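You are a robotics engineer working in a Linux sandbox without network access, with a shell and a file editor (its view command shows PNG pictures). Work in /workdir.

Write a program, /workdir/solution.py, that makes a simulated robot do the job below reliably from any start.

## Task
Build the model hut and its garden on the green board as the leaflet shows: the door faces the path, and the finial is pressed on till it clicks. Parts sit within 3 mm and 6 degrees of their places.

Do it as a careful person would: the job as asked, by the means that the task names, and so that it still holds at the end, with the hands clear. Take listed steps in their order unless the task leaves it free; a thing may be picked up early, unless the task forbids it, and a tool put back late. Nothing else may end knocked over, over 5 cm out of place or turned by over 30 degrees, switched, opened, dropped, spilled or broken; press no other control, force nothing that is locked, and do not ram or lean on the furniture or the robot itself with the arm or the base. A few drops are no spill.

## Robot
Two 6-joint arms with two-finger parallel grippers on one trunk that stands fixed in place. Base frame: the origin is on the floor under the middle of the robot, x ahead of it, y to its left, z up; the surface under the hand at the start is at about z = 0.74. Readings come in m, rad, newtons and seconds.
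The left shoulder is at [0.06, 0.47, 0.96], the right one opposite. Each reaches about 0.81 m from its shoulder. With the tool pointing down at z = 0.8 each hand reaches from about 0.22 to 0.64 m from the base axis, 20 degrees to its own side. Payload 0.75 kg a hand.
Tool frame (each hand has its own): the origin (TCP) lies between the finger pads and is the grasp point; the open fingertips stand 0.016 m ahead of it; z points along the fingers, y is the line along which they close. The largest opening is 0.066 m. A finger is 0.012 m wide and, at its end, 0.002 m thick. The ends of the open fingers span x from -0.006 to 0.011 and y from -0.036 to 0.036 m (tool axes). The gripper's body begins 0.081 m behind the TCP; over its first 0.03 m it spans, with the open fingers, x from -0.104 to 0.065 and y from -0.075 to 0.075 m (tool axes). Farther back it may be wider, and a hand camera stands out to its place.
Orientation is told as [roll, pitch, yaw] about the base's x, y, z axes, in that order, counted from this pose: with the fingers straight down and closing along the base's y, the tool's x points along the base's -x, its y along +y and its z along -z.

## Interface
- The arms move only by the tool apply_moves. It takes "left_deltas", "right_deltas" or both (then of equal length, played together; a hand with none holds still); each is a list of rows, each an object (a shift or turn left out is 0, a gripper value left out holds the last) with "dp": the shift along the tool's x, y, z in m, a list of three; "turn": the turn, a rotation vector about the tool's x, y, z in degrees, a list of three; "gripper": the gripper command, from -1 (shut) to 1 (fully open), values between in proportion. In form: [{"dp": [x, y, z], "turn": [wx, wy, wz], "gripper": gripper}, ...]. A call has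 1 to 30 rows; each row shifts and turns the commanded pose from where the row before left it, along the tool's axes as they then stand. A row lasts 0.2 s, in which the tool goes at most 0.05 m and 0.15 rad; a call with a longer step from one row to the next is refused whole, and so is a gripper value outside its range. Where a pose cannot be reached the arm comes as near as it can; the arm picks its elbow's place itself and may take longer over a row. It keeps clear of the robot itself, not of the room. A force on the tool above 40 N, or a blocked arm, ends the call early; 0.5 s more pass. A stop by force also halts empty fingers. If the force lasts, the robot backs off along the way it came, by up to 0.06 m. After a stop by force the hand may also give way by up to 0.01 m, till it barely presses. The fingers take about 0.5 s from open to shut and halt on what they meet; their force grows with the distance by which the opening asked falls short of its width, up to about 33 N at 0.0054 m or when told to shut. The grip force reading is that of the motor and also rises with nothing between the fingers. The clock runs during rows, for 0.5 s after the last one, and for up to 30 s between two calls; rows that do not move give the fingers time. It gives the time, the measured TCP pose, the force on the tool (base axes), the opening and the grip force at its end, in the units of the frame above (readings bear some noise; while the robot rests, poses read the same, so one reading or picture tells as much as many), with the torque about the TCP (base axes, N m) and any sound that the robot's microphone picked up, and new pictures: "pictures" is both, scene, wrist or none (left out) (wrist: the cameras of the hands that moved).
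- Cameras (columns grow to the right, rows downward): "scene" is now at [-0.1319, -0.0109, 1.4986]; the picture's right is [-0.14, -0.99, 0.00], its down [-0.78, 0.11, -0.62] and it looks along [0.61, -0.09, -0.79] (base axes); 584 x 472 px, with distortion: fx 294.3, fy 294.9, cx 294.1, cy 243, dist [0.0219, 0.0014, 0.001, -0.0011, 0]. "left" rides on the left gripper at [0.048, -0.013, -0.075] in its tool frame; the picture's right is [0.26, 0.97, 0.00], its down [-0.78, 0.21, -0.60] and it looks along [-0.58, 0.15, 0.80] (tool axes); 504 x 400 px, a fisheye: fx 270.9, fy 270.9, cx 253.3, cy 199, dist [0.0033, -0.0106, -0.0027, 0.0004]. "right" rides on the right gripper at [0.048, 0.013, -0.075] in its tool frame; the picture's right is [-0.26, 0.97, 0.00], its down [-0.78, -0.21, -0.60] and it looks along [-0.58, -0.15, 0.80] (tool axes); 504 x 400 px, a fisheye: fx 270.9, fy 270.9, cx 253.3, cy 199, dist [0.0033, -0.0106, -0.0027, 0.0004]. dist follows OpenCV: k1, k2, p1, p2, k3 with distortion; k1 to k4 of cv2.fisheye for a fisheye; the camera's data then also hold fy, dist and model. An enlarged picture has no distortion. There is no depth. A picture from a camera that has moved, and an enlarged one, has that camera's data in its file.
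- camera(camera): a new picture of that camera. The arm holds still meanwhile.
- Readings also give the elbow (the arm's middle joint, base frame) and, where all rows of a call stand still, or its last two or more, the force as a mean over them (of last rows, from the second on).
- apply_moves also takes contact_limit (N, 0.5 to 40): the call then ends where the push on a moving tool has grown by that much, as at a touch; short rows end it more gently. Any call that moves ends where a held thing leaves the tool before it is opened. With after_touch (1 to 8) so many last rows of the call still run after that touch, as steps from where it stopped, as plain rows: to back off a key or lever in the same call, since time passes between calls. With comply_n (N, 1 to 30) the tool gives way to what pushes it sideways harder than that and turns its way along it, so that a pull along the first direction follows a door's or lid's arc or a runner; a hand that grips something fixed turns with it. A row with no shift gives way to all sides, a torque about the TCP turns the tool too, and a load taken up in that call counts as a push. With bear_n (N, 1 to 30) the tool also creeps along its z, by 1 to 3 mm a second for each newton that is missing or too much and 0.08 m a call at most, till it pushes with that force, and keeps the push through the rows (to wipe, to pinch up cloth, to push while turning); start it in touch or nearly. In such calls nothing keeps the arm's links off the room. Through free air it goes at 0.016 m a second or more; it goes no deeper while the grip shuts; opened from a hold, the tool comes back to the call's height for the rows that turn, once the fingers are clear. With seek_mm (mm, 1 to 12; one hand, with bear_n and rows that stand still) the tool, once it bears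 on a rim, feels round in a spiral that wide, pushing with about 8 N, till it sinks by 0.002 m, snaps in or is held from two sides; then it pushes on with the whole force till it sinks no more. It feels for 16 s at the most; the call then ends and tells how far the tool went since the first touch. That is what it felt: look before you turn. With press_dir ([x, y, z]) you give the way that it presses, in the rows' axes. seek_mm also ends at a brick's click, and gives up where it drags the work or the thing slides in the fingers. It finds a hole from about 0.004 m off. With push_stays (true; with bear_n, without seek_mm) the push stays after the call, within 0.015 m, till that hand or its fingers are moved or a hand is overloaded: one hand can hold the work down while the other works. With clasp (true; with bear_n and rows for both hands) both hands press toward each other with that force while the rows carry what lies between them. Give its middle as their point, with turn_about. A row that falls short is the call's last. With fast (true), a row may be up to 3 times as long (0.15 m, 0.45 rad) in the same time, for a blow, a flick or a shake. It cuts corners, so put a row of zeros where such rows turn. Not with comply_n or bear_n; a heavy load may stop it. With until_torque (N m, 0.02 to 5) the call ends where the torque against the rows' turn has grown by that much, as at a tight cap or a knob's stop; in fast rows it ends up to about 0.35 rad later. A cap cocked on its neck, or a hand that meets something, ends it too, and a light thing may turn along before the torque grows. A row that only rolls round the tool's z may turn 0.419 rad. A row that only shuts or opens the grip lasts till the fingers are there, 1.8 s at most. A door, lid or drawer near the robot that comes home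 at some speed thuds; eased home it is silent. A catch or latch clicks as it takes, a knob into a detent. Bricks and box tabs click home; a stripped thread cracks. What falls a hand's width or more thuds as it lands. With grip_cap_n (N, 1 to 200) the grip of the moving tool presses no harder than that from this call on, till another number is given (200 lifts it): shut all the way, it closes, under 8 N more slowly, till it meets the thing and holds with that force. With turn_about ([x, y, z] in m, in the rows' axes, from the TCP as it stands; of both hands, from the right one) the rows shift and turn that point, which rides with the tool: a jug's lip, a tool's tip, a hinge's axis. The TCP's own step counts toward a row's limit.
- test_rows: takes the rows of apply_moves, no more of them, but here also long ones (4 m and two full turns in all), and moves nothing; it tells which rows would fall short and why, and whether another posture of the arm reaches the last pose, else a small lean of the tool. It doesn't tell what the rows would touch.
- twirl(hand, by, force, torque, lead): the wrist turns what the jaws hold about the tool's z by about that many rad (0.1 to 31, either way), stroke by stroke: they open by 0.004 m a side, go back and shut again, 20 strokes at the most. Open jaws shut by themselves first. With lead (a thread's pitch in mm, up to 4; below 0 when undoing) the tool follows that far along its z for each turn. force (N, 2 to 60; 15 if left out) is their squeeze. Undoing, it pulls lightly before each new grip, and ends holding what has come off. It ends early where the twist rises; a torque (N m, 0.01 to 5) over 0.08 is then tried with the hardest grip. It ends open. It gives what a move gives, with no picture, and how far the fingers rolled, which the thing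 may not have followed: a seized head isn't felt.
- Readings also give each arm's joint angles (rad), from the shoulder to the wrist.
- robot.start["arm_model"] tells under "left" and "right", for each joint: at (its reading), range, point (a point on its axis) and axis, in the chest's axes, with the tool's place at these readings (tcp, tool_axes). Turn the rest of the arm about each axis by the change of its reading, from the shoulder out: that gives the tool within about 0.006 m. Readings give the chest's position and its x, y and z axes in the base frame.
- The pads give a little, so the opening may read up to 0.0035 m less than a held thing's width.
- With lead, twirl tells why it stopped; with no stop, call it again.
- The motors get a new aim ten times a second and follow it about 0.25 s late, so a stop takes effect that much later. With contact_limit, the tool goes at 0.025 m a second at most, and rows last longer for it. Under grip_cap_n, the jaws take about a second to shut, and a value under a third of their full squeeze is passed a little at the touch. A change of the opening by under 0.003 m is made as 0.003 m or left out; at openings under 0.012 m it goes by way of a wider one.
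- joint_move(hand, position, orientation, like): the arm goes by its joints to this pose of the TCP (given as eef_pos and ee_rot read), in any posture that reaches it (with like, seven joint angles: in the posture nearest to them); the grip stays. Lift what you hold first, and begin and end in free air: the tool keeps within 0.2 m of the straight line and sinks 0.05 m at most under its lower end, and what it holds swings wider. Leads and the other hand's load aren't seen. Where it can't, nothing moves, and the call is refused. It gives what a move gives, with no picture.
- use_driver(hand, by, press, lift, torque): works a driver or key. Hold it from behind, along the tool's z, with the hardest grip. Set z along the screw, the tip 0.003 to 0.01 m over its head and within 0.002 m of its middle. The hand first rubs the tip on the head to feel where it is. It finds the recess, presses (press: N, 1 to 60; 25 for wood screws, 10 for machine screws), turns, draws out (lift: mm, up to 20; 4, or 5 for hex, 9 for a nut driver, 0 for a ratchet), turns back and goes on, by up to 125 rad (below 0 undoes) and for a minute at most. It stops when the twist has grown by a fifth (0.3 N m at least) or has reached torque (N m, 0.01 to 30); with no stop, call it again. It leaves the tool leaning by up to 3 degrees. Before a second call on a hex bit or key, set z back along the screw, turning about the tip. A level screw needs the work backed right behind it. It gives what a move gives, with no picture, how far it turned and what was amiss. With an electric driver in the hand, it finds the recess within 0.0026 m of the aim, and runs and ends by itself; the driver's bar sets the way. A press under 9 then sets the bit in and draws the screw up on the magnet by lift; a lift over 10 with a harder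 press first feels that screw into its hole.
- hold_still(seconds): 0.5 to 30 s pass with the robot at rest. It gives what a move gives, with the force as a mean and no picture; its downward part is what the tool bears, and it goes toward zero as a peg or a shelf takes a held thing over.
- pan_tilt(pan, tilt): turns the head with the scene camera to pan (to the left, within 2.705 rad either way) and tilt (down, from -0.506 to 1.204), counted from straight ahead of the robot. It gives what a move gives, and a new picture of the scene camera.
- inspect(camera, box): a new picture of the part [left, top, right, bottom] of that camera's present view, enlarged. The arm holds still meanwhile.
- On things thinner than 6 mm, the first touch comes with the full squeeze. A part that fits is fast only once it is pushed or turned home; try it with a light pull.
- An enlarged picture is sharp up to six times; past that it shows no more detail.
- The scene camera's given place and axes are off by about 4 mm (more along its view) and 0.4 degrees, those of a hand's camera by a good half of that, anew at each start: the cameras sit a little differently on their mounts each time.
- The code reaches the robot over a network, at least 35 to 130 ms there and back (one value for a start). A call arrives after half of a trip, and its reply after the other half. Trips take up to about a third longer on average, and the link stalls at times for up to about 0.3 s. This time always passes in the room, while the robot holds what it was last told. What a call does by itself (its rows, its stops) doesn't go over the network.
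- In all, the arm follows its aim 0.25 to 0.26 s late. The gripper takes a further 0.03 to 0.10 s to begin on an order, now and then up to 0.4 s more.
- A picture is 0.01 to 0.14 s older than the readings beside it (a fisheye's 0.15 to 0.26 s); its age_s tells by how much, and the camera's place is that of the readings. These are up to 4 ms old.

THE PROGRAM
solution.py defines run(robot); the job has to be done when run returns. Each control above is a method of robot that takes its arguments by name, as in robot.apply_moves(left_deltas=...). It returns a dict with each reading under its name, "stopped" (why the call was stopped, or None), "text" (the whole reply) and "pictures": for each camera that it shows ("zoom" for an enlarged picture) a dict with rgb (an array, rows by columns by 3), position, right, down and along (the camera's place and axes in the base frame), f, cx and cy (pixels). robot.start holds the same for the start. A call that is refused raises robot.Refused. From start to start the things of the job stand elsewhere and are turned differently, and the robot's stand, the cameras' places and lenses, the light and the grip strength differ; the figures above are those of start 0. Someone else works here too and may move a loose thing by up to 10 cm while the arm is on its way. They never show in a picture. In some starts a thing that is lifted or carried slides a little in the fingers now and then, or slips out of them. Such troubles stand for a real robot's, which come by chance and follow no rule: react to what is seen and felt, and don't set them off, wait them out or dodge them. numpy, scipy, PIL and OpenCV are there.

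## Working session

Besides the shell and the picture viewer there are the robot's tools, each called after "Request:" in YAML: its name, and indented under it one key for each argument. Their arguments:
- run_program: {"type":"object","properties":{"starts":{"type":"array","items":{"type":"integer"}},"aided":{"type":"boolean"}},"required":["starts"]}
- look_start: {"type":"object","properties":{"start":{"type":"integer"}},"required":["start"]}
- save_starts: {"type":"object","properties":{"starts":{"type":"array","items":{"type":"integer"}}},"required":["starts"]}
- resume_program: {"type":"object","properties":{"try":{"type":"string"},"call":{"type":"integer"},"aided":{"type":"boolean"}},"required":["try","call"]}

Start 0 reads:
t: 0.0
left_eef_pos: [0.2673, 0.1095, 1.0686]
left_ee_rot: [0.014, 0.009, -0.003]
left_force: [-0.6, 0.3, 0.0]
left_moment: [0.01, -0.05, -0.02]
left_gripper_width: 0.066
left_grasp_force: 0.0
left_joint angles: [1.049, 0.209, 0.0, 1.271, 0.002, 1.679, 1.045]
left_elbow: [0.1199, 0.366, 1.2411]
right_eef_pos: [0.3199, -0.1488, 1.0542]
right_ee_rot: [-0.011, 0.01, 0.005]
right_force: [0.3, -0.4, -1.0]
right_moment: [0.03, 0.01, 0.02]
right_gripper_width: 0.066
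right_grasp_force: 0.1
right_joint angles: [0.89, 0.194, 0.0, 1.34, 0.002, 1.621, 0.885]
right_elbow: [0.133, -0.3799, 1.2427]
chest position: [-0.0002, -0.0, 0.9599]
chest axes: [[1.0, 0.0, 0.0], [0.0, 1.0, 0.0], [0.0, 0.0, 1.0]]
head pan, tilt: [-0.145, 0.906]
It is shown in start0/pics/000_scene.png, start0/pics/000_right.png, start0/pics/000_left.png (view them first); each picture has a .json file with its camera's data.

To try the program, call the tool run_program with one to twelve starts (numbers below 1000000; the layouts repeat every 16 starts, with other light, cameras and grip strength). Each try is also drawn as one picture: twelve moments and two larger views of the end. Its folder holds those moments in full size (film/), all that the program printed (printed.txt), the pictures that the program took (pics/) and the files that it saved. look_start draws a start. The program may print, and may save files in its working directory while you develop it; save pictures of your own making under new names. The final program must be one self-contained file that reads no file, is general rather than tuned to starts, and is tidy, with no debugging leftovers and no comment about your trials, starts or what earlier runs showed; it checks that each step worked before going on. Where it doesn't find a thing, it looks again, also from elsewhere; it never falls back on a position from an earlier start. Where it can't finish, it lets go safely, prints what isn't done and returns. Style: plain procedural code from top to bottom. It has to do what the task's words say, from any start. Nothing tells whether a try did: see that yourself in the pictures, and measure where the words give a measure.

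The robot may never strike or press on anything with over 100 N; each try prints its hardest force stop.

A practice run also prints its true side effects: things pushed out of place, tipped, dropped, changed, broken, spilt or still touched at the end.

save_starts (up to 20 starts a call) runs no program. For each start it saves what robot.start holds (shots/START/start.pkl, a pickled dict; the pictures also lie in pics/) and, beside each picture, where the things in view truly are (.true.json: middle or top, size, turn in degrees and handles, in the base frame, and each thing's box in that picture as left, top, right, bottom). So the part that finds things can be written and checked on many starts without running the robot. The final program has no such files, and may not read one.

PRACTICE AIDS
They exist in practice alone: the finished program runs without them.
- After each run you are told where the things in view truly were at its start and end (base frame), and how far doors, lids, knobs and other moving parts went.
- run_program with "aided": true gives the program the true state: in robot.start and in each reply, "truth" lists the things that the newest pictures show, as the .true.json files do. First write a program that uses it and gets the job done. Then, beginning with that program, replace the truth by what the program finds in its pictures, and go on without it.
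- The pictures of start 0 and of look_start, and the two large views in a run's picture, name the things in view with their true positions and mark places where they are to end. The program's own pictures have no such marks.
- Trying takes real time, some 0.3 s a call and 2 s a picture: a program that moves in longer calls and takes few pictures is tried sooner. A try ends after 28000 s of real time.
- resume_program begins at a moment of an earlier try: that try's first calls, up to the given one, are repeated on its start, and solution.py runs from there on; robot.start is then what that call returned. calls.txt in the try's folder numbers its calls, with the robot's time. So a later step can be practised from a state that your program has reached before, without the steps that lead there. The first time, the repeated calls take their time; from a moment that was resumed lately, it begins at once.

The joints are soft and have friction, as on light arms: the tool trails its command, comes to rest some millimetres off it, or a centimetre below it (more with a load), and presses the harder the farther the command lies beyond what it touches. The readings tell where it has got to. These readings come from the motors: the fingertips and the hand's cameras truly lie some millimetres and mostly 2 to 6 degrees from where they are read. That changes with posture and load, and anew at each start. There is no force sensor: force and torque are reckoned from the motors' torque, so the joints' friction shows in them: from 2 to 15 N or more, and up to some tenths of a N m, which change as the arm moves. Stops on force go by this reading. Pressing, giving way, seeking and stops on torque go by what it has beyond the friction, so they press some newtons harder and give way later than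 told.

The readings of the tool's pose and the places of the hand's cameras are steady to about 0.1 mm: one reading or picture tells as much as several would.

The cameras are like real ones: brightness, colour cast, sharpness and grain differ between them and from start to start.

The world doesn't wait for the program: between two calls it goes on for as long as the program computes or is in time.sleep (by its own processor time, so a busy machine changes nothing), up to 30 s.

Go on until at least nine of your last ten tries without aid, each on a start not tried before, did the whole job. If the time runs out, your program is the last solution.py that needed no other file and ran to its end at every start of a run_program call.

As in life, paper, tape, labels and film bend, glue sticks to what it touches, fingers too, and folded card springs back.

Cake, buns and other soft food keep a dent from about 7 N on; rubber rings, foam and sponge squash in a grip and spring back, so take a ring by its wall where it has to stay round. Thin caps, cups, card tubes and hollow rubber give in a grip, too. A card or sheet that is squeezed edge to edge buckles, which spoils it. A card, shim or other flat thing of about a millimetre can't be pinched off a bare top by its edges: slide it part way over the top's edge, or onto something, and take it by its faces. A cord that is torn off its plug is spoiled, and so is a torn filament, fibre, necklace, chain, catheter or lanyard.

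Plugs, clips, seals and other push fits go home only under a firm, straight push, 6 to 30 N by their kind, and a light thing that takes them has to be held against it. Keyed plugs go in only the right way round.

```bash
cd /workdir; ls -laR . | head -50; nproc; free -g; python3 -c "import cv2, scipy, numpy; print(cv2.__version__, scipy.__version__, numpy.__version__)"; python3 --version; pip list 2>/dev/null
```

```text
.:
total 16
drwxr-xr-x  4 agent agent 4096 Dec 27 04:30 .
drwxr-xr-x 22 root  root  4096 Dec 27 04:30 ..
drwxr-xr-x  2 agent agent 4096 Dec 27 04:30 pics
drwxr-xr-x  3 agent agent 4096 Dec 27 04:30 start0

./pics:
total 8
drwxr-xr-x 2 agent agent 4096 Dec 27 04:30 .
drwxr-xr-x 4 agent agent 4096 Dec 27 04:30 ..

./start0:
total 12
drwxr-xr-x 3 agent agent 4096 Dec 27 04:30 .
drwxr-xr-x 4 agent agent 4096 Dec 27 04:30 ..
drwxr-xr-x 2 agent agent 4096 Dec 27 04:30 pics

./start0/pics:
total 1072
drwxr-xr-x 2 agent agent   4096 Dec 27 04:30 .
drwxr-xr-x 3 agent agent   4096 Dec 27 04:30 ..
-rw-r--r-- 1 agent agent    273 Jan  1  1970 000_left.json
-rw-r--r-- 1 agent agent 296539 Jan  1  1970 000_left.png
-rw-r--r-- 1 agent agent    277 Jan  1  1970 000_right.json
-rw-r--r-- 1 agent agent 335734 Jan  1  1970 000_right.png
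-rw-r--r-- 1 agent agent    276 Jan  1  1970 000_scene.json
-rw-r--r-- 1 agent agent 441995 Jan  1  1970 000_scene.png
2
               total        used        free      shared  buff/cache   available
Mem:               3           0           3           0           0           3
Swap:              0           0           0
4.12.0 1.16.1 2.3.5
Python 3.13.15
```

View /workdir/start0/pics/000_scene.png

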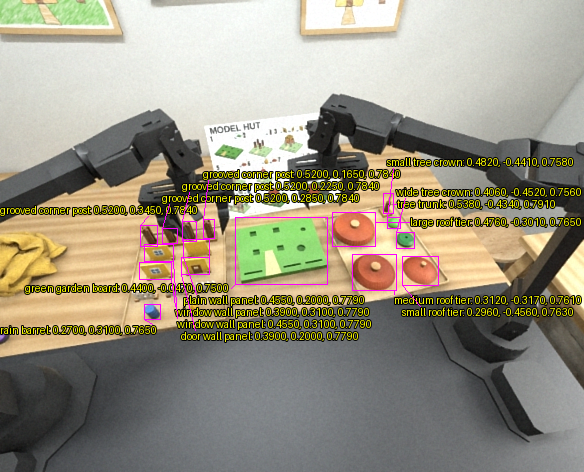

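View /workdir/start0/pics/000_right.png

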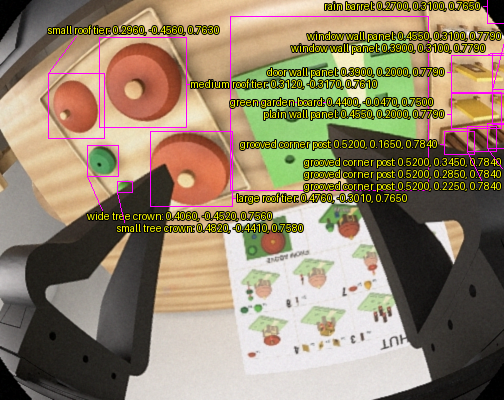

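View /workdir/start0/pics/000_left.png

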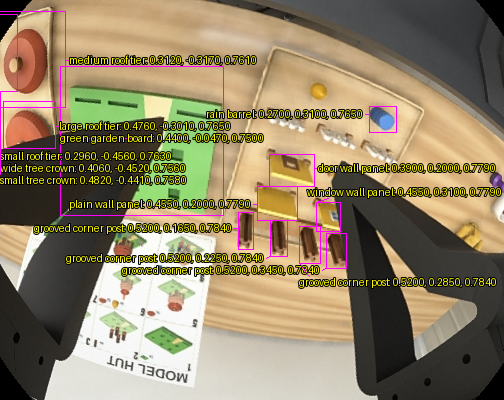

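Request:
save_starts:
  starts: [0,1,2,3,4,5,6,7,8,9,10,11,12,13,14,15]

```text
shots/0: start.pkl, pics/000_scene.true.json, pics/000_right.true.json, pics/000_left.true.json
shots/1: start.pkl, pics/000_scene.true.json, pics/000_right.true.json, pics/000_left.true.json
shots/2: start.pkl, pics/000_scene.true.json, pics/000_right.true.json, pics/000_left.true.json
shots/3: start.pkl, pics/000_scene.true.json, pics/000_right.true.json, pics/000_left.true.json
shots/4: start.pkl, pics/000_scene.true.json, pics/000_right.true.json, pics/000_left.true.json
shots/5: start.pkl, pics/000_scene.true.json, pics/000_right.true.json, pics/000_left.true.json
shots/6: start.pkl, pics/000_scene.true.json, pics/000_right.true.json, pics/000_left.true.json
shots/7: start.pkl, pics/000_scene.true.json, pics/000_right.true.json, pics/000_left.true.json
shots/8: start.pkl, pics/000_scene.true.json, pics/000_right.true.json, pics/000_left.true.json
shots/9: start.pkl, pics/000_scene.true.json, pics/000_right.true.json, pics/000_left.true.json
shots/10: start.pkl, pics/000_scene.true.json, pics/000_right.true.json, pics/000_left.true.json
shots/11: start.pkl, pics/000_scene.true.json, pics/000_right.true.json, pics/000_left.true.json
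shots/12: start.pkl, pics/000_scene.true.json, pics/000_right.true.json, pics/000_left.true.json
shots/13: start.pkl, pics/000_scene.true.json, pics/000_right.true.json, pics/000_left.true.json
shots/14: start.pkl, pics/000_scene.true.json, pics/000_right.true.json, pics/000_left.true.json
shots/15: start.pkl, pics/000_scene.true.json, pics/000_right.true.json, pics/000_left.true.json
```

```bash
cd /workdir; cat start0/pics/*.json
```

```text
{"position": [0.2203, 0.0959, 1.145], "right": [-0.2526, 0.9675, 0.0149], "down": [0.7816, 0.195, 0.5926], "along": [0.5704, 0.1613, -0.8054], "f": 270.9, "cx": 253.3, "cy": 199.0, "fy": 270.9, "dist": [0.0033, -0.0106, -0.0027, 0.0004], "model": "fisheye", "age_s": 0.164}{"position": [0.2727, -0.1356, 1.1309], "right": [0.2516, 0.9677, -0.0125], "down": [0.7826, -0.1958, 0.591], "along": [0.5695, -0.1585, -0.8066], "f": 270.9, "cx": 253.3, "cy": 199.0, "fy": 270.9, "dist": [0.0033, -0.0106, -0.0027, 0.0004], "model": "fisheye", "age_s": 0.158}{"position": [-0.1319, -0.0109, 1.4986], "right": [-0.1436, -0.9896, 0.0], "down": [-0.7789, 0.113, -0.6169], "along": [0.6105, -0.0886, -0.787], "f": 294.3, "cx": 294.1, "cy": 243.0, "fy": 294.9, "dist": [0.0219, 0.0014, 0.001, -0.0011, 0], "model": "radial", "age_s": 0.016}
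```

```bash
cd /workdir; ls -R shots/0; cat shots/0/pics/000_scene.true.json; echo; python3 -c "
import pickle
s=pickle.load(open('shots/0/start.pkl','rb'))
for k,v in s.items():
    if k=='pictures':
        for kk,vv in v.items(): print(kk,{a:(b if a!='rgb' else b.shape) for a,b in vv.items()})
    else: print(k,repr(v))
"
```

```text
shots/0:
pics
start.pkl

shots/0/pics:
000_left.json
000_left.png
000_left.true.json
000_right.json
000_right.png
000_right.true.json
000_scene.json
000_scene.png
000_scene.true.json
{"time_s": 0.0, "things": [{"name": "green garden board", "centre": [0.44, -0.047, 0.75], "size": [0.26, 0.2, 0.02], "yaw": -86.0, "tilt": 0, "foot_top_z": [0.74, 0.76], "box": [235, 217, 327, 284]}, {"name": "grooved corner post", "centre": [0.52, 0.345, 0.784], "size": [0.02, 0.02, 0.08], "yaw": -90.0, "tilt": 0, "foot_top_z": [0.744, 0.824], "box": [140, 225, 157, 246]}, {"name": "grooved corner post", "centre": [0.52, 0.285, 0.784], "size": [0.02, 0.02, 0.08], "yaw": -90.0, "tilt": 0, "foot_top_z": [0.744, 0.824], "box": [162, 228, 177, 243]}, {"name": "grooved corner post", "centre": [0.52, 0.225, 0.784], "size": [0.02, 0.02, 0.08], "yaw": -90.0, "tilt": 0, "foot_top_z": [0.744, 0.824], "box": [182, 221, 196, 241]}, {"name": "grooved corner post", "centre": [0.52, 0.165, 0.784], "size": [0.02, 0.02, 0.08], "yaw": -90.0, "tilt": 0, "foot_top_z": [0.744, 0.824], "box": [203, 219, 214, 238]}, {"name": "plain wall panel", "centre": [0.455, 0.2, 0.779], "size": [0.064, 0.006, 0.07], "yaw": -90.0, "tilt": 0, "foot_top_z": [0.744, 0.814], "box": [183, 239, 209, 257]}, {"name": "window wall panel", "centre": [0.39, 0.31, 0.779], "size": [0.064, 0.009, 0.07], "yaw": -90.0, "tilt": 0, "foot_top_z": [0.744, 0.814], "box": [139, 262, 171, 279]}, {"name": "window wall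 panel", "centre": [0.455, 0.31, 0.779], "size": [0.064, 0.009, 0.07], "yaw": -90.0, "tilt": 0, "foot_top_z": [0.744, 0.814], "box": [144, 244, 173, 261]}, {"name": "door wall panel", "centre": [0.39, 0.2, 0.779], "size": [0.064, 0.009, 0.07], "yaw": -90.0, "tilt": 0, "foot_top_z": [0.744, 0.814], "box": [181, 257, 209, 274]}, {"name": "large roof tier", "centre": [0.476, -0.301, 0.765], "size": [0.14, 0.14, 0.042], "yaw": -83.0, "tilt": 0, "foot_top_z": [0.744, 0.786], "box": [332, 212, 375, 246]}, {"name": "medium roof tier", "centre": [0.312, -0.317, 0.761], "size": [0.128, 0.128, 0.034], "yaw": -83.0, "tilt": 0, "foot_top_z": [0.744, 0.778], "box": [352, 254, 396, 290]}, {"name": "small roof tier", "centre": [0.296, -0.456, 0.763], "size": [0.1, 0.1, 0.038], "yaw": -83.0, "tilt": 0, "foot_top_z": [0.744, 0.782], "box": [402, 256, 438, 285]}, {"name": "tree trunk", "centre": [0.538, -0.434, 0.791], "size": [0.016, 0.016, 0.095], "yaw": -83.0, "tilt": 0, "foot_top_z": [0.744, 0.839], "box": [383, 193, 393, 213]}, {"name": "wide tree crown", "centre": [0.406, -0.452, 0.756], "size": [0.056, 0.056, 0.024], "yaw": -83.0, "tilt": 0, "foot_top_z": [0.744, 0.768], "box": [396, 232, 414, 248]}, {"name": "small tree crown", "centre": [0.482, -0.441, 0.758], "size": [0.04, 0.04, 0.029], "yaw": -83.0, "tilt": 0, "foot_top_z": [0.744, 0.773], "box": [387, 217, 400, 228]}, {"name": "rain barrel", "centre": [0.27, 0.31, 0.765], "size": [0.026, 0.026, 0.042], "yaw": -90.0, "tilt": 0, "foot_top_z": [0.744, 0.786], "box": [144, 304, 160, 319]}]}
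stopped None
text 't: 0.0\nleft_eef_pos: [0.2673, 0.1095, 1.0686]\nleft_ee_rot: [0.014, 0.009, -0.003]\nleft_force: [-0.6, 0.3, 0.0]\nleft_moment: [0.01, -0.05, -0.02]\nleft_gripper_width: 0.066\nleft_grasp_force: 0.0\nleft_joint angles: [1.049, 0.209, 0.0, 1.271, 0.002, 1.679, 1.045]\nleft_elbow: [0.1199, 0.366, 1.2411]\nright_eef_pos: [0.3199, -0.1488, 1.0542]\nright_ee_rot: [-0.011, 0.01, 0.005]\nright_force: [0.3, -0.4, -1.0]\nright_moment: [0.03, 0.01, 0.02]\nright_gripper_width: 0.066\nright_grasp_force: 0.1\nright_joint angles: [0.89, 0.194, 0.0, 1.34, 0.002, 1.621, 0.885]\nright_elbow: [0.133, -0.3799, 1.2427]\nchest position: [-0.0002, -0.0, 0.9599]\nchest axes: [[1.0, 0.0, 0.0], [0.0, 1.0, 0.0], [0.0, 0.0, 1.0]]\nhead pan, tilt: [-0.145, 0.906]'
t 0.0
left_eef_pos [0.2673, 0.1095, 1.0686]
left_ee_rot [0.014, 0.009, -0.003]
left_force [-0.6, 0.3, 0.0]
left_moment [0.01, -0.05, -0.02]
left_gripper_width 0.066
left_grasp_force 0.0
left_joint angles [1.049, 0.209, 0.0, 1.271, 0.002, 1.679, 1.045]
left_elbow [0.1199, 0.366, 1.2411]
right_eef_pos [0.3199, -0.1488, 1.0542]
right_ee_rot [-0.011, 0.01, 0.005]
right_force [0.3, -0.4, -1.0]
right_moment [0.03, 0.01, 0.02]
right_gripper_width 0.066
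right_grasp_force 0.1
right_joint angles [0.89, 0.194, 0.0, 1.34, 0.002, 1.621, 0.885]
right_elbow [0.133, -0.3799, 1.2427]
chest position [-0.0002, -0.0, 0.9599]
chest axes [[1.0, 0.0, 0.0], [0.0, 1.0, 0.0], [0.0, 0.0, 1.0]]
head pan, tilt [-0.145, 0.906]
scene {'position': array([-0.1319, -0.0109,  1.4986]), 'right': array([-0.1436, -0.9896,  0.    ]), 'down': array([-0.7789,  0.113 , -0.6169]), 'along': array([ 0.6105, -0.0886, -0.787 ]), 'f': 294.3, 'cx': 294.1, 'cy': 243.0, 'fy': 294.9, 'dist': array([ 0.0219,  0.0014,  0.001 , -0.0011,  0.    ]), 'model': 'radial', 'age_s': 0.016, 'rgb': (472, 584, 3)}
right {'position': array([ 0.2727, -0.1356,  1.1309]), 'right': array([ 0.2516,  0.9677, -0.0125]), 'down': array([ 0.7826, -0.1958,  0.591 ]), 'along': array([ 0.5695, -0.1585, -0.8066]), 'f': 270.9, 'cx': 253.3, 'cy': 199.0, 'fy': 270.9, 'dist': array([ 0.0033, -0.0106, -0.0027,  0.0004]), 'model': 'fisheye', 'age_s': 0.158, 'rgb': (400, 504, 3)}
left {'position': array([0.2203, 0.0959, 1.145 ]), 'right': array([-0.2526,  0.9675,  0.0149]), 'down': array([0.7816, 0.195 , 0.5926]), 'along': array([ 0.5704,  0.1613, -0.8054]), 'f': 270.9, 'cx': 253.3, 'cy': 199.0, 'fy': 270.9, 'dist': array([ 0.0033, -0.0106, -0.0027,  0.0004]), 'model': 'fisheye', 'age_s': 0.164, 'rgb': (400, 504, 3)}
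arm_model {'left': {'at': [1.04859, 0.20892, 0.0, 1.2706, 0.00105, 1.67866, 1.04458], 'range': [[-3.05433, 3.05433], [-1.81514, 1.22173], [0.0, 0.0], [0.03491, 3.10669], [-3.05433, 3.05433], [-1.8326, 2.19911], [-3.05433, 3.05433]], 'point': [[0.06, 0.47, -0.048], [0.06, 0.47, 0.0], [0.06, 0.47, 0.0], [0.1201, 0.3656, 0.2811], [0.2194, 0.193, 0.2994], [0.2691, 0.1067, 0.3085], [0.2682, 0.1081, 0.2037]], 'axis': [[0.0, 0.0, -1.0], [0.8667, 0.4988, 0.0], [0.0, 0.0, 0.0], [0.8667, 0.4988, 0.0], [-0.4968, 0.8631, -0.0911], [0.8667, 0.4987, -0.001], [0.0092, -0.0139, 0.9999]], 'slides': [False, False, False, False, False, False, False], 'tcp': [0.2674, 0.1094, 0.1087], 'tool_axes': [[-1.0, 0.0031, 0.0084], [0.0033, 0.9999, 0.0139], [-0.0084, 0.0139, -0.9999]]}, 'right': {'at': [0.88942, 0.19356, 0.0, 1.34041, 0.00227, 1.62211, 0.88436], 'range': [[-3.05433, 3.05433], [-1.81514, 1.22173], [0.0, 0.0], [0.03491, 3.10669], [-3.05433, 3.05433], [-1.8326, 2.19911], [-3.05433, 3.05433]], 'point': [[0.06, -0.47, -0.0481], [0.06, -0.47, 0.0], [0.06, -0.47, 0.0], [0.1332, -0.3798, 0.2829], [0.259, -0.2245, 0.2903], [0.322, -0.1469, 0.294], [0.3209, -0.148, 0.1892]], 'axis': [[0.0, 0.0, 1.0], [-0.7767, 0.6299, 0.0], [0.0, 0.0, 0.0], [-0.7767, 0.6299, 0.0], [0.6294, 0.7762, 0.0368], [-0.7768, 0.6298, 0.0022], [-0.0108, -0.0098, -0.9999]], 'slides': [False, False, False, False, False, False, False], 'tcp': [0.3199, -0.1489, 0.0942], 'tool_axes': [[-0.9999, -0.0044, 0.0101], [-0.0045, 0.9999, -0.0098], [-0.0101, -0.0098, -0.9999]]}}
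```

View /workdir/shots/0/pics/000_scene.png

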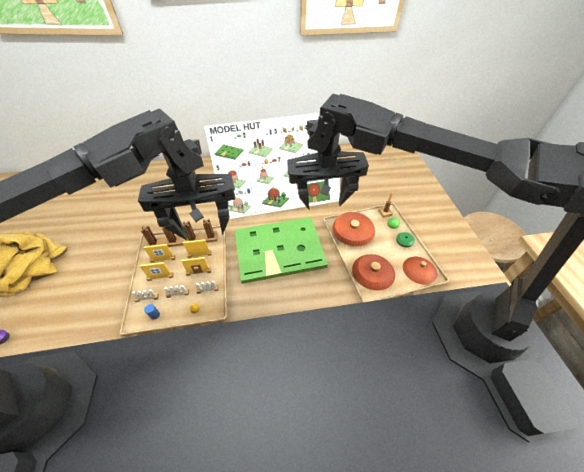

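```bash
cd /workdir; mkdir -p dev; cat > dev/mont.py <<'E'
import cv2,numpy as np
ims=[]
for s in range(16):
    im=cv2.imread(f'shots/{s}/pics/000_scene.png')[100:350,90:500]
    im=cv2.resize(im,None,fx=1.2,fy=1.2)
    cv2.putText(im,str(s),(5,20),0,0.7,(0,0,255),2)
    ims.append(im)
cv2.imwrite('dev/m.png',np.vstack([np.hstack(ims[i*4:i*4+4]) for i in range(4)]))
E
python3 dev/mont.py
python3 - <<'E'
import json
for s in range(16):
    T={}
    for c in ['scene','left','right']:
        for t in json.load(open(f'/workdir/shots/{s}/pics/000_{c}.true.json'))['things']:
            T[(t['name'],tuple(t['centre']))]=t
    print(s,'; '.join(f"{''.join(w[0] for w in k[0].split())} {t['centre'][0]:.3f},{t['centre'][1]:.3f},{t['yaw']:.0f}" for k,t in sorted(T.items())))
    if s==0: names=set()
    for k,t in T.items(): names.add((k[0],tuple(t['size']),tuple(t['foot_top_z'])))
for n in sorted(names): print(n)
E
```

```text
0 dwp 0.390,0.200,-90; ggb 0.440,-0.047,-86; gcp 0.520,0.165,-90; gcp 0.520,0.225,-90; gcp 0.520,0.285,-90; gcp 0.520,0.345,-90; lrt 0.476,-0.301,-83; mrt 0.312,-0.317,-83; pwp 0.455,0.200,-90; rb 0.270,0.310,-90; srt 0.296,-0.456,-83; stc 0.482,-0.441,-83; tt 0.538,-0.434,-83; wtc 0.406,-0.452,-83; wwp 0.390,0.310,-90; wwp 0.455,0.310,-90
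1 dwp 0.390,0.250,-90; ggb 0.452,0.008,-8; gcp 0.520,0.215,-90; gcp 0.520,0.275,-90; gcp 0.520,0.335,-90; gcp 0.520,0.395,-90; lrt 0.485,-0.231,-93; mrt 0.320,-0.217,-93; pwp 0.455,0.250,-90; rb 0.270,0.360,-90; srt 0.280,-0.352,-93; stc 0.466,-0.370,-93; tt 0.523,-0.373,-93; wtc 0.390,-0.367,-93; wwp 0.390,0.360,-90; wwp 0.455,0.360,-90
2 dwp 0.390,0.300,-90; ggb 0.430,0.054,-85; gcp 0.520,0.265,-90; gcp 0.520,0.325,-90; gcp 0.520,0.385,-90; gcp 0.520,0.445,-90; lrt 0.508,-0.203,-94; mrt 0.343,-0.188,-94; pwp 0.455,0.300,-90; rb 0.270,0.410,-90; srt 0.302,-0.322,-94; stc 0.487,-0.342,-94; tt 0.544,-0.346,-94; wtc 0.411,-0.339,-94; wwp 0.390,0.410,-90; wwp 0.455,0.410,-90
3 dwp 0.390,0.200,-90; ggb 0.376,-0.059,-87; gcp 0.520,0.165,-90; gcp 0.520,0.225,-90; gcp 0.520,0.285,-90; gcp 0.520,0.345,-90; lrt 0.485,-0.300,-90; mrt 0.320,-0.295,-90; pwp 0.455,0.200,-90; rb 0.270,0.310,-90; srt 0.287,-0.431,-90; stc 0.473,-0.440,-90; tt 0.530,-0.440,-90; wtc 0.397,-0.441,-90; wwp 0.390,0.310,-90; wwp 0.455,0.310,-90
4 dwp 0.390,0.300,-90; ggb 0.426,0.034,-85; gcp 0.520,0.265,-90; gcp 0.520,0.325,-90; gcp 0.520,0.385,-90; gcp 0.520,0.445,-90; lrt 0.498,-0.203,-91; mrt 0.333,-0.196,-91; pwp 0.455,0.300,-90; rb 0.270,0.410,-90; srt 0.299,-0.332,-91; stc 0.485,-0.342,-91; tt 0.542,-0.343,-91; wtc 0.409,-0.343,-91; wwp 0.390,0.410,-90; wwp 0.455,0.410,-90
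5 dwp 0.390,0.300,-90; ggb 0.440,0.065,-180; gcp 0.520,0.265,-90; gcp 0.520,0.325,-90; gcp 0.520,0.385,-90; gcp 0.520,0.445,-90; lrt 0.510,-0.216,-98; mrt 0.347,-0.188,-98; pwp 0.455,0.300,-90; rb 0.270,0.410,-90; srt 0.295,-0.317,-98; stc 0.478,-0.353,-98; tt 0.534,-0.361,-98; wtc 0.402,-0.343,-98; wwp 0.390,0.410,-90; wwp 0.455,0.410,-90
6 dwp 0.490,0.250,-90; ggb 0.447,0.038,-175; gcp 0.620,0.215,-90; gcp 0.620,0.275,-90; gcp 0.620,0.335,-90; gcp 0.620,0.395,-90; lrt 0.597,-0.267,-96; mrt 0.433,-0.246,-96; pwp 0.555,0.250,-90; rb 0.370,0.360,-90; srt 0.387,-0.378,-96; stc 0.571,-0.406,-96; tt 0.628,-0.411,-96; wtc 0.495,-0.399,-96; wwp 0.490,0.360,-90; wwp 0.555,0.360,-90
7 dwp 0.490,0.250,-90; ggb 0.507,0.002,-89; gcp 0.620,0.215,-90; gcp 0.620,0.275,-90; gcp 0.620,0.335,-90; gcp 0.620,0.395,-90; lrt 0.596,-0.268,-97; mrt 0.433,-0.244,-97; pwp 0.555,0.250,-90; rb 0.370,0.360,-90; srt 0.385,-0.376,-97; stc 0.568,-0.406,-97; tt 0.625,-0.412,-97; wtc 0.493,-0.398,-97; wwp 0.490,0.360,-90; wwp 0.555,0.360,-90
8 dwp 0.441,0.302,-91; ggb 0.446,0.058,-2; gcp 0.571,0.265,-91; gcp 0.572,0.325,-91; gcp 0.573,0.385,-91; gcp 0.573,0.445,-91; lrt 0.555,-0.201,-101; mrt 0.394,-0.163,-101; pwp 0.506,0.301,-91; rb 0.323,0.414,-91; srt 0.335,-0.290,-101; stc 0.516,-0.336,-101; tt 0.571,-0.347,-101; wtc 0.441,-0.321,-101; wwp 0.443,0.412,-91; wwp 0.508,0.411,-91
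9 dwp 0.390,0.150,-90; ggb 0.423,-0.109,-15; gcp 0.520,0.115,-90; gcp 0.520,0.175,-90; gcp 0.520,0.235,-90; gcp 0.520,0.295,-90; lrt 0.479,-0.353,-80; mrt 0.316,-0.377,-80; pwp 0.455,0.150,-90; rb 0.270,0.260,-90; srt 0.307,-0.516,-80; stc 0.492,-0.492,-80; tt 0.548,-0.482,-80; wtc 0.417,-0.507,-80; wwp 0.390,0.260,-90; wwp 0.455,0.260,-90
10 dwp 0.440,0.250,-90; ggb 0.484,0.000,26; gcp 0.570,0.215,-90; gcp 0.570,0.275,-90; gcp 0.570,0.335,-90; gcp 0.570,0.395,-90; lrt 0.533,-0.247,-87; mrt 0.368,-0.250,-87; pwp 0.505,0.250,-90; rb 0.320,0.360,-90; srt 0.341,-0.387,-87; stc 0.527,-0.388,-87; tt 0.584,-0.385,-87; wtc 0.452,-0.392,-87; wwp 0.440,0.360,-90; wwp 0.505,0.360,-90
11 dwp 0.390,0.300,-90; ggb 0.412,0.040,161; gcp 0.520,0.265,-90; gcp 0.520,0.325,-90; gcp 0.520,0.385,-90; gcp 0.520,0.445,-90; lrt 0.490,-0.212,-86; mrt 0.325,-0.220,-86; pwp 0.455,0.300,-90; rb 0.270,0.410,-90; srt 0.303,-0.358,-86; stc 0.489,-0.353,-86; tt 0.546,-0.348,-86; wtc 0.413,-0.360,-86; wwp 0.390,0.410,-90; wwp 0.455,0.410,-90
12 dwp 0.440,0.350,-90; ggb 0.511,0.103,-83; gcp 0.570,0.315,-90; gcp 0.570,0.375,-90; gcp 0.570,0.435,-90; gcp 0.570,0.495,-90; lrt 0.528,-0.147,-89; mrt 0.363,-0.145,-89; pwp 0.505,0.350,-90; rb 0.320,0.460,-90; srt 0.332,-0.282,-89; stc 0.519,-0.287,-89; tt 0.576,-0.286,-89; wtc 0.443,-0.289,-89; wwp 0.440,0.460,-90; wwp 0.505,0.460,-90
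13 dwp 0.390,0.150,-90; ggb 0.397,-0.088,-91; gcp 0.520,0.115,-90; gcp 0.520,0.175,-90; gcp 0.520,0.235,-90; gcp 0.520,0.295,-90; lrt 0.489,-0.349,-94; mrt 0.325,-0.333,-94; pwp 0.455,0.150,-90; rb 0.270,0.260,-90; srt 0.283,-0.467,-94; stc 0.468,-0.488,-94; tt 0.525,-0.492,-94; wtc 0.393,-0.484,-94; wwp 0.390,0.260,-90; wwp 0.455,0.260,-90
14 dwp 0.390,0.300,-90; ggb 0.377,0.062,-84; gcp 0.520,0.265,-90; gcp 0.520,0.325,-90; gcp 0.520,0.385,-90; gcp 0.520,0.445,-90; lrt 0.479,-0.206,-79; mrt 0.316,-0.233,-79; pwp 0.455,0.300,-90; rb 0.270,0.410,-90; srt 0.310,-0.373,-79; stc 0.494,-0.346,-79; tt 0.550,-0.335,-79; wtc 0.420,-0.362,-79; wwp 0.390,0.410,-90; wwp 0.455,0.410,-90
15 dwp 0.490,0.350,-90; ggb 0.521,0.098,11; gcp 0.620,0.315,-90; gcp 0.620,0.375,-90; gcp 0.620,0.435,-90; gcp 0.620,0.495,-90; lrt 0.595,-0.156,-93; mrt 0.431,-0.141,-93; pwp 0.555,0.350,-90; rb 0.370,0.460,-90; srt 0.390,-0.275,-93; stc 0.575,-0.295,-93; tt 0.632,-0.298,-93; wtc 0.499,-0.292,-93; wwp 0.490,0.460,-90; wwp 0.555,0.460,-90
('door wall panel', (0.064, 0.009, 0.07), (0.744, 0.814))
('green garden board', (0.26, 0.2, 0.02), (0.74, 0.76))
('grooved corner post', (0.02, 0.02, 0.08), (0.744, 0.824))
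('large roof tier', (0.14, 0.14, 0.042), (0.744, 0.786))
('medium roof tier', (0.128, 0.128, 0.034), (0.744, 0.778))
('plain wall panel', (0.064, 0.006, 0.07), (0.744, 0.814))
('rain barrel', (0.026, 0.026, 0.042), (0.744, 0.786))
('small roof tier', (0.1, 0.1, 0.038), (0.744, 0.782))
('small tree crown', (0.04, 0.04, 0.029), (0.744, 0.773))
('tree trunk', (0.016, 0.016, 0.095), (0.744, 0.839))
('wide tree crown', (0.056, 0.056, 0.024), (0.744, 0.768))
('window wall panel', (0.064, 0.009, 0.07), (0.744, 0.814))
```

View /workdir/dev/m.png

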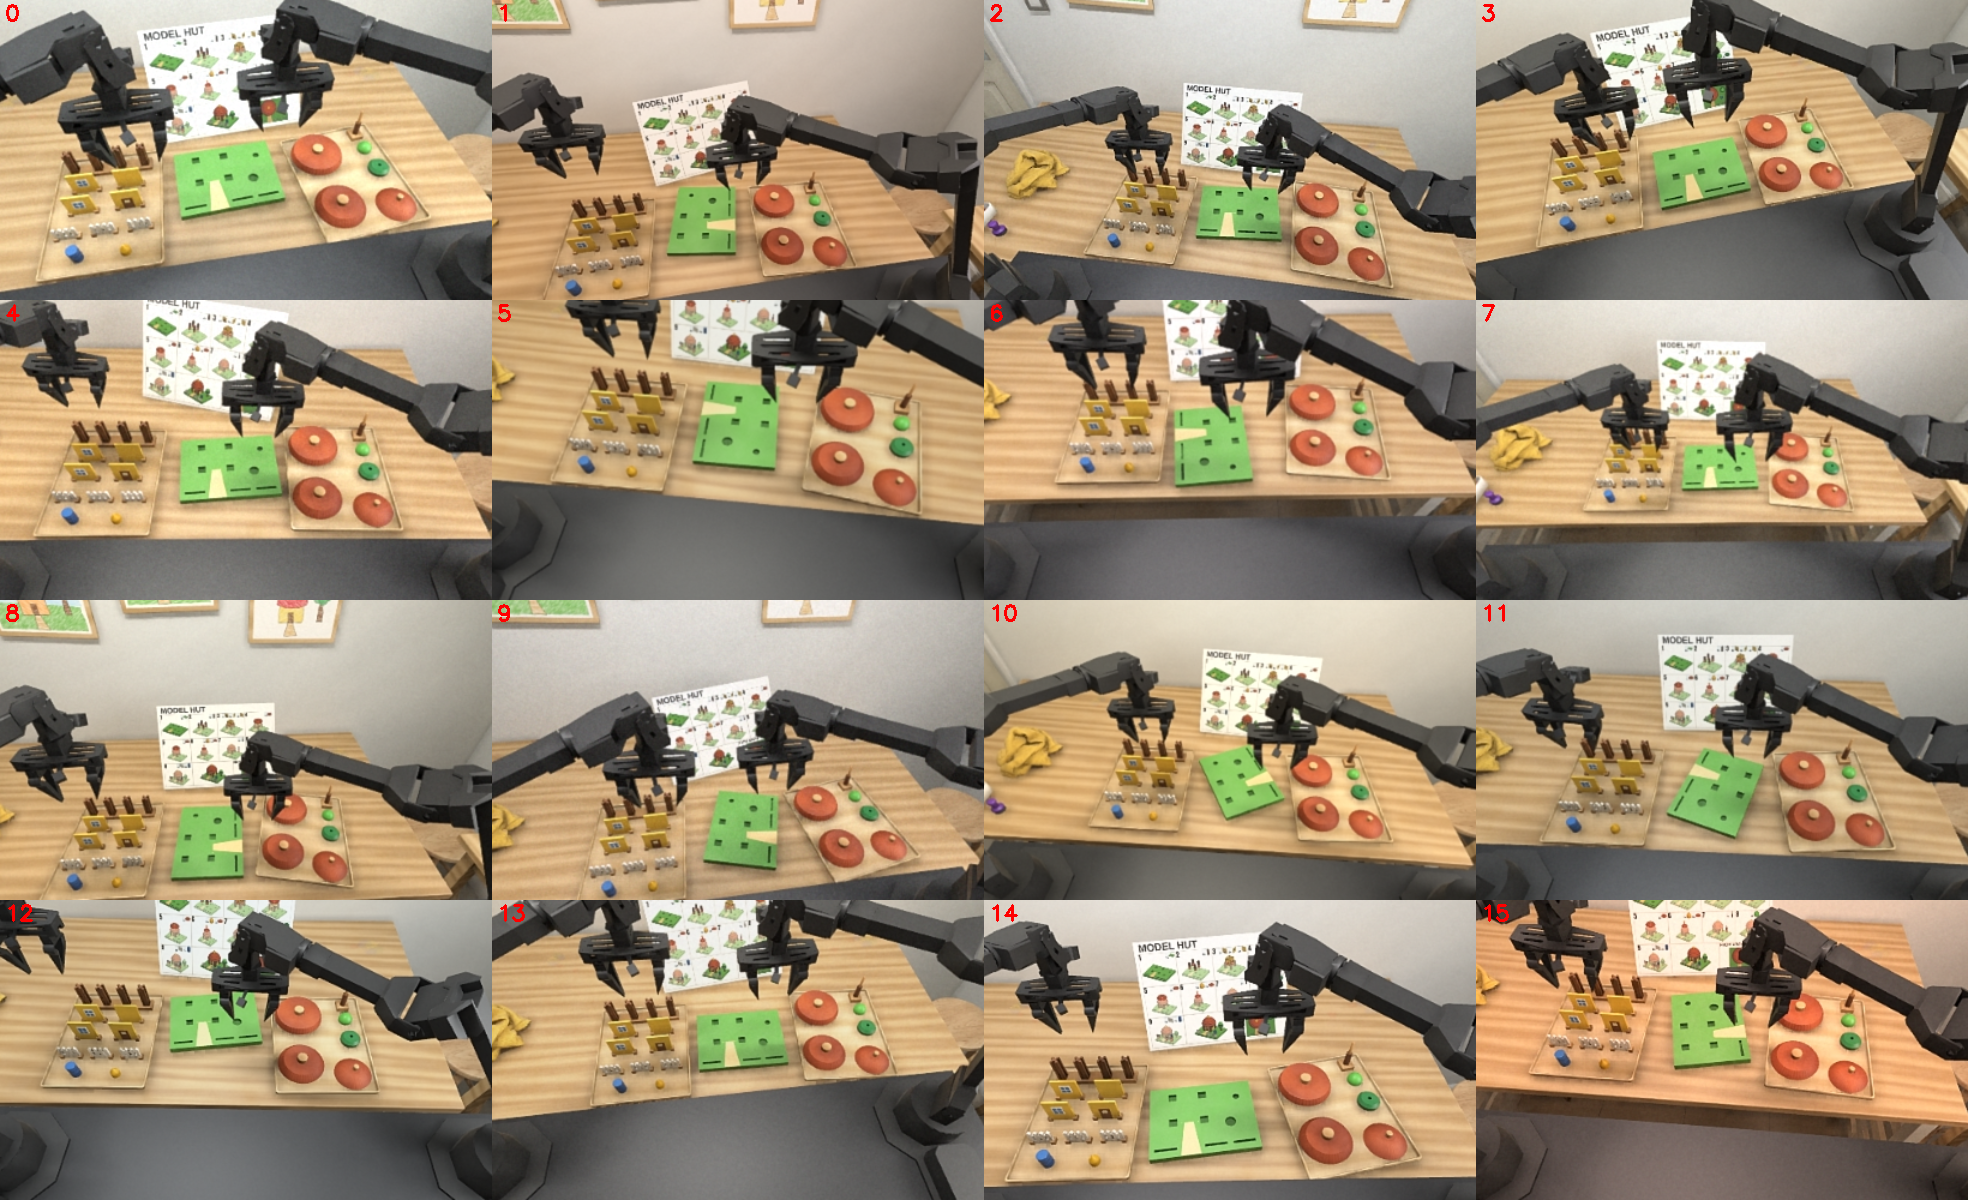

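```bash
cd /workdir; cat > solution.py <<'E'
import numpy as np, cv2, pickle
from scipy.spatial.transform import Rotation as Rot
R0=np.diag([-1.,1.,-1.])
def pose(r,h):
    return np.array(r[h+'_eef_pos']), Rot.from_euler('xyz',r[h+'_ee_rot']).as_matrix()@R0
def rows(p0,Ra,p1,Rb):
    rv=Rot.from_matrix(Ra.T@Rb).as_rotvec()
    n=int(max(1,np.ceil(np.linalg.norm(p1-p0)/0.04),np.ceil(np.linalg.norm(rv)/0.13)))
    out=[];R=Ra
    for i in range(n):
        out.append({'dp':list(R.T@(p1-p0)/n),'turn':list(np.degrees(rv/n))})
        R=R@Rot.from_rotvec(rv/n).as_matrix()
    return out
def run(robot):
    r=robot.start
    def go(h,p,yaw=0,pitch=0,pic='none'):
        nonlocal r
        p0,Ra=pose(r,h)
        Rb=Rot.from_euler('xyz',[0,pitch,yaw],degrees=True).as_matrix()@R0
        r=robot.apply_moves(**{h+'_deltas':rows(p0,Ra,np.array(p),Rb)+[{}]},pictures=pic)
        print(h,p,yaw,pitch);print(r['text'])
    go('left',[0.3,0.4,1.08])
    go('right',[0.3,-0.45,1.08])
    r=robot.camera(camera='scene')
    print(r.keys()); print(r['text'])
    for b in [[195,105,335,225],[200,110,270,170],[260,105,330,165],[205,160,275,220],[260,155,330,215],[230,210,335,290],[120,215,235,335],[320,190,450,305]]:
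        z=robot.inspect(camera='scene',box=b)
        print(z['text'],{k:(v if k!='rgb' else v.shape) for k,v in z['pictures']['zoom'].items()})
    go('right',[0.5,-0.05,1.0],pitch=-10,pic='wrist')
    for b in [[150,100,380,290],[150,100,270,200],[260,100,380,200],[150,190,270,290],[260,190,380,290]]:
        z=robot.inspect(camera='right',box=b)
E
```

```text
(no output)
```

Request:
run_program:
  starts: [0]

```text
start 0: the program crashed; ended at 6 s after 11 calls; force stops 0; side effects: none; picture: runs/002_start0/film.png
truly, at the start (base frame, m): green garden board middle [0.44, -0.047, 0.75], turned -86.0 degrees; grooved corner post middle [0.52, 0.345, 0.784], turned -90.0 degrees; grooved corner post middle [0.52, 0.285, 0.784], turned -90.0 degrees; grooved corner post middle [0.52, 0.225, 0.784], turned -90.0 degrees; grooved corner post middle [0.52, 0.165, 0.784], turned -90.0 degrees; plain wall panel middle [0.455, 0.2, 0.779], turned -90.0 degrees; window wall panel middle [0.39, 0.31, 0.779], turned -90.0 degrees; window wall panel middle [0.455, 0.31, 0.779], turned -90.0 degrees; door wall panel middle [0.39, 0.2, 0.779], turned -90.0 degrees; large roof tier middle [0.476, -0.301, 0.765], turned -83.0 degrees; medium roof tier middle [0.312, -0.317, 0.761], turned -83.0 degrees; small roof tier middle [0.296, -0.456, 0.763], turned -83.0 degrees; tree trunk middle [0.538, -0.434, 0.791], turned -83.0 degrees; wide tree crown middle [0.406, -0.452, 0.756], turned -83.0 degrees; small tree crown middle [0.482, -0.441, 0.758], turned -83.0 degrees; rain barrel middle [0.27, 0.31, 0.765], turned -90.0 degrees
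truly, at the end (base frame, m): green garden board middle [0.44, -0.047, 0.75], turned -86.0 degrees; grooved corner post middle [0.52, 0.345, 0.784], turned -90.0 degrees; grooved corner post middle [0.52, 0.285, 0.784], turned -90.0 degrees; grooved corner post middle [0.52, 0.225, 0.784], turned -90.0 degrees; grooved corner post middle [0.52, 0.165, 0.784], turned -90.0 degrees; plain wall panel middle [0.455, 0.2, 0.779], turned -90.0 degrees; window wall panel middle [0.39, 0.31, 0.779], turned -90.0 degrees; window wall panel middle [0.455, 0.31, 0.779], turned -90.0 degrees; door wall panel middle [0.39, 0.2, 0.779], turned -90.0 degrees; large roof tier middle [0.476, -0.301, 0.765], turned -83.0 degrees; medium roof tier middle [0.312, -0.317, 0.761], turned -83.0 degrees; small roof tier middle [0.296, -0.456, 0.763], turned -83.0 degrees; tree trunk middle [0.538, -0.434, 0.791], turned -83.0 degrees; wide tree crown middle [0.406, -0.452, 0.756], turned -83.0 degrees; small tree crown middle [0.482, -0.441, 0.758], turned -83.0 degrees; rain barrel middle [0.27, 0.31, 0.765], turned -90.0 degrees
.99 times; it has an f, cx and cy of its own {'position': array([-0.1319, -0.0109,  1.4986]), 'right': array([-0.1436, -0.9896,  0.    ]), 'down': array([-0.7789,  0.113 , -0.6169]), 'along': array([ 0.6105, -0.0886, -0.787 ]), 'f': 2350.0, 'cx': 284.4, 'cy': 1095.5, 'age_s': 0.043, 'rgb': (475, 584, 3)}
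7.93 times; it has an f, cx and cy of its own {'position': array([-0.1319, -0.0109,  1.4986]), 'right': array([-0.1436, -0.9896,  0.    ]), 'down': array([-0.7789,  0.113 , -0.6169]), 'along': array([ 0.6105, -0.0886, -0.787 ]), 'f': 2334.0, 'cx': 719.8, 'cy': 656.3, 'age_s': 0.023, 'rgb': (475, 584, 3)}
7.94 times; it has an f, cx and cy of its own {'position': array([-0.1319, -0.0109,  1.4986]), 'right': array([-0.1436, -0.9896,  0.    ]), 'down': array([-0.7789,  0.113 , -0.6169]), 'along': array([ 0.6105, -0.0886, -0.787 ]), 'f': 2337.2, 'cx': 284.5, 'cy': 696.4, 'age_s': 0.035, 'rgb': (475, 584, 3)}
5.57 times; it has an f, cx and cy of its own {'position': array([-0.1319, -0.0109,  1.4986]), 'right': array([-0.1436, -0.9896,  0.    ]), 'down': array([-0.7789,  0.113 , -0.6169]), 'along': array([ 0.6105, -0.0886, -0.787 ]), 'f': 1638.2, 'cx': 356.2, 'cy': 198.8, 'age_s': 0.038, 'rgb': (475, 584, 3)}
3.98 times; it has an f, cx and cy of its own {'position': array([-0.1319, -0.0109,  1.4986]), 'right': array([-0.1436, -0.9896,  0.    ]), 'down': array([-0.7789,  0.113 , -0.6169]), 'along': array([ 0.6105, -0.0886, -0.787 ]), 'f': 1171.8, 'cx': 752.3, 'cy': 111.0, 'age_s': 0.027, 'rgb': (475, 584, 3)}
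4.14 times; it has an f, cx and cy of its own {'position': array([-0.1319, -0.0109,  1.4986]), 'right': array([-0.1436, -0.9896,  0.    ]), 'down': array([-0.7789,  0.113 , -0.6169]), 'along': array([ 0.6105, -0.0886, -0.787 ]), 'f': 1219.0, 'cx': -83.2, 'cy': 219.1, 'age_s': 0.04, 'rgb': (475, 584, 3)}
Traceback (most recent call last):
  File "solution.py", line 29, in run
    go('right',[0.5,-0.05,1.0],pitch=-10,pic='wrist')
    ~~^^^^^^^^^^^^^^^^^^^^^^^^^^^^^^^^^^^^^^^^^^^^^^^
  File "solution.py", line 18, in go
    p0,Ra=pose(r,h)
          ~~~~^^^^^
  File "solution.py", line 5, in pose
    return np.array(r[h+'_eef_pos']), Rot.from_euler('xyz',r[h+'_ee_rot']).as_matrix()@R0
                    ~^^^^^^^^^^^^^^
KeyError: 'right_eef_pos'
```

```bash
cd /workdir; ls -R runs/002_start0; cat runs/002_start0/printed.txt | head -80; cat runs/002_start0/calls.txt
```

```text
runs/002_start0:
calls.txt
film
film.png
pics
printed.txt
solution.py

runs/002_start0/film:
00_0s.png
01_0s.png
02_0s.png
03_5s.png
04_5s.png
05_5s.png
06_5s.png
07_5s.png
08_5s.png
09_6s.png
10_6s.png
11_6s.png

runs/002_start0/pics:
000_left.json
000_left.png
000_right.json
000_right.png
000_scene.json
000_scene.png
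003_scene.json
003_scene.png
004_zoom.json
004_zoom.png
005_zoom.json
005_zoom.png
006_zoom.json
006_zoom.png
007_zoom.json
007_zoom.png
008_zoom.json
008_zoom.png
009_zoom.json
009_zoom.png
010_zoom.json
010_zoom.png
011_zoom.json
011_zoom.png
left [0.3, 0.4, 1.08] 0 0
t: 2.4
left_eef_pos: [0.3032, 0.3982, 1.0774]
left_ee_rot: [-0.01, 0.003, 0.0]
left_force: [8.9, -3.5, 4.6]
left_moment: [0.0, -0.34, 0.0]
left_gripper_width: 0.066
left_grasp_force: 0.1
left_joint angles: [0.279, -0.346, 0.0, 1.868, 0.01, 1.621, 0.279]
left_elbow: [0.016, 0.4828, 1.2621]
right_eef_pos: [0.3199, -0.1488, 1.0541]
right_ee_rot: [-0.011, 0.01, 0.004]
right_force: [2.2, 2.7, 2.3]
right_moment: [-0.12, -0.04, 0.02]
right_gripper_width: 0.066
right_grasp_force: 0.0
right_joint angles: [0.89, 0.194, 0.0, 1.34, 0.002, 1.621, 0.885]
right_elbow: [0.133, -0.3799, 1.2427]
left joints allow a turn about the tool's z of: [3.316, -2.793]
chest position: [-0.0002, -0.0, 0.9599]
chest axes: [[1.0, 0.0, 0.0], [0.0, 1.0, 0.0], [0.0, 0.0, 1.0]]
head pan, tilt: [-0.145, 0.906]
right [0.3, -0.45, 1.08] 0 0
t: 4.8
left_eef_pos: [0.3028, 0.3982, 1.0771]
left_ee_rot: [-0.01, 0.005, 0.0]
left_force: [8.8, -2.7, 2.9]
left_moment: [-0.01, -0.26, 0.02]
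left_gripper_width: 0.066
left_grasp_force: 0.0
left_joint angles: [0.279, -0.346, 0.0, 1.869, 0.012, 1.623, 0.279]
left_elbow: [0.016, 0.4828, 1.2621]
right_eef_pos: [0.3026, -0.4518, 1.0791]
right_ee_rot: [0.009, 0.003, 0.004]
right_force: [9.9, 1.0, 3.8]
right_moment: [-0.1, -0.31, -0.04]
right_gripper_width: 0.066
right_grasp_force: 0.0
right_joint angles: [0.066, -0.379, 0.0, 1.888, 0.009, 1.635, 0.063]
right_elbow: [0.0038, -0.4739, 1.2609]
right joints allow a turn about the tool's z of: [2.967, -2.967]
chest position: [-0.0002, -0.0, 0.9599]
chest axes: [[1.0, 0.0, 0.0], [0.0, 1.0, 0.0], [0.0, 0.0, 1.0]]
head pan, tilt: [-0.145, 0.906]
dict_keys(['stopped', 'text', 'taken', 'pictures'])
taken
3.98 times; it has an f, cx and cy of its own {'position': array([-0.1319, -0.0109,  1.4986]), 'right': array([-0.1436, -0.9896,  0.    ]), 'down': array([-0.7789,  0.113 , -0.6169]), 'along': array([ 0.6105, -0.0886, -0.787 ]), 'f': 1171.8, 'cx': 407.1, 'cy': 546.2, 'age_s': 0.017, 'rgb': (475, 584, 3)}
7.96 times; it has an f, cx and cy of its own {'position': array([-0.1319, -0.0109,  1.4986]), 'right': array([-0.1436, -0.9896,  0.    ]), 'down': array([-0.7789,  0.113 , -0.6169]), 'along': array([ 0.6105, -0.0886, -0.787 ]), 'f': 2343.5, 'cx': 760.3, 'cy': 1053.1, 'age_s': 0.03, 'rgb': (475, 584, 3)}
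7.99 times; it has an f, cx and cy of its own {'position': array([-0.1319, -0.0109,  1.4986]), 'right': array([-0.1436, -0.9896,  0.    ]), 'down': array([-0.7789,  0.113 , -0.6169]), 'along': array([ 0.6105, -0.0886, -0.787 ]), 'f': 2350.0, 'cx': 284.4, 'cy': 1095.5, 'age_s': 0.043, 'rgb': (475, 584, 3)}
7.93 times; it has an f, cx and cy of its own {'position': array([-0.1319, -0.0109,  1.4986]), 'right': array([-0.1436, -0.9896,  0.    ]), 'down': array([-0.7789,  0.113 , -0.6169]), 'along': array([ 0.6105, -0.0886, -0.787 ]), 'f': 2334.0, 'cx': 719.8, 'cy': 656.3, 'age_s': 0.023, 'rgb': (475, 584, 3)}
7.94 times; it has an f, cx and cy of its own {'position': array([-0.1319, -0.0109,  1.4986]), 'right': array([-0.1436, -0.9896,  0.    ]), 'down': array([-0.7789,  0.113 , -0.6169]), 'along': array([ 0.6105, -0.0886, -0.787 ]), 'f': 2337.2, 'cx': 284.5, 'cy': 696.4, 'age_s': 0.035, 'rgb': (475, 584, 3)}
5.57 times; it has an f, cx and cy of its own {'position': array([-0.1319, -0.0109,  1.4986]), 'right': array([-0.1436, -0.9896,  0.    ]), 'down': array([-0.7789,  0.113 , -0.6169]), 'along': array([ 0.6105, -0.0886, -0.787 ]), 'f': 1638.2, 'cx': 356.2, 'cy': 198.8, 'age_s': 0.038, 'rgb': (475, 584, 3)}
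3.98 times; it has an f, cx and cy of its own {'position': array([-0.1319, -0.0109,  1.4986]), 'right': array([-0.1436, -0.9896,  0.    ]), 'down': array([-0.7789,  0.113 , -0.6169]), 'along': array([ 0.6105, -0.0886, -0.787 ]), 'f': 1171.8, 'cx': 752.3, 'cy': 111.0, 'age_s': 0.027, 'rgb': (475, 584, 3)}
4.14 times; it has an f, cx and cy of its own {'position': array([-0.1319, -0.0109,  1.4986]), 'right': array([-0.1436, -0.9896,  0.    ]), 'down': array([-0.7789,  0.113 , -0.6169]), 'along': array([ 0.6105, -0.0886, -0.787 ]), 'f': 1219.0, 'cx': -83.2, 'cy': 219.1, 'age_s': 0.04, 'rgb': (475, 584, 3)}
Traceback (most recent call last):
  File "solution.py", line 29, in run
    go('right',[0.5,-0.05,1.0],pitch=-10,pic='wrist')
    ~~^^^^^^^^^^^^^^^^^^^^^^^^^^^^^^^^^^^^^^^^^^^^^^^
  File "solution.py", line 18, in go
    p0,Ra=pose(r,h)
          ~~~~^^^^^
  File "solution.py", line 5, in pose
    return np.array(r[h+'_eef_pos']), Rot.from_euler('xyz',r[h+'_ee_rot']).as_matrix()@R0
                    ~^^^^^^^^^^^^^^
KeyError: 'right_eef_pos'
1 2.4 s apply_moves
2 4.8 s apply_moves
3 4.8 s camera
4 4.9 s inspect
5 5.0 s inspect
6 5.0 s inspect
7 5.1 s inspect
8 5.4 s inspect
9 5.5 s inspect
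10 5.6 s inspect
11 5.7 s inspect
```

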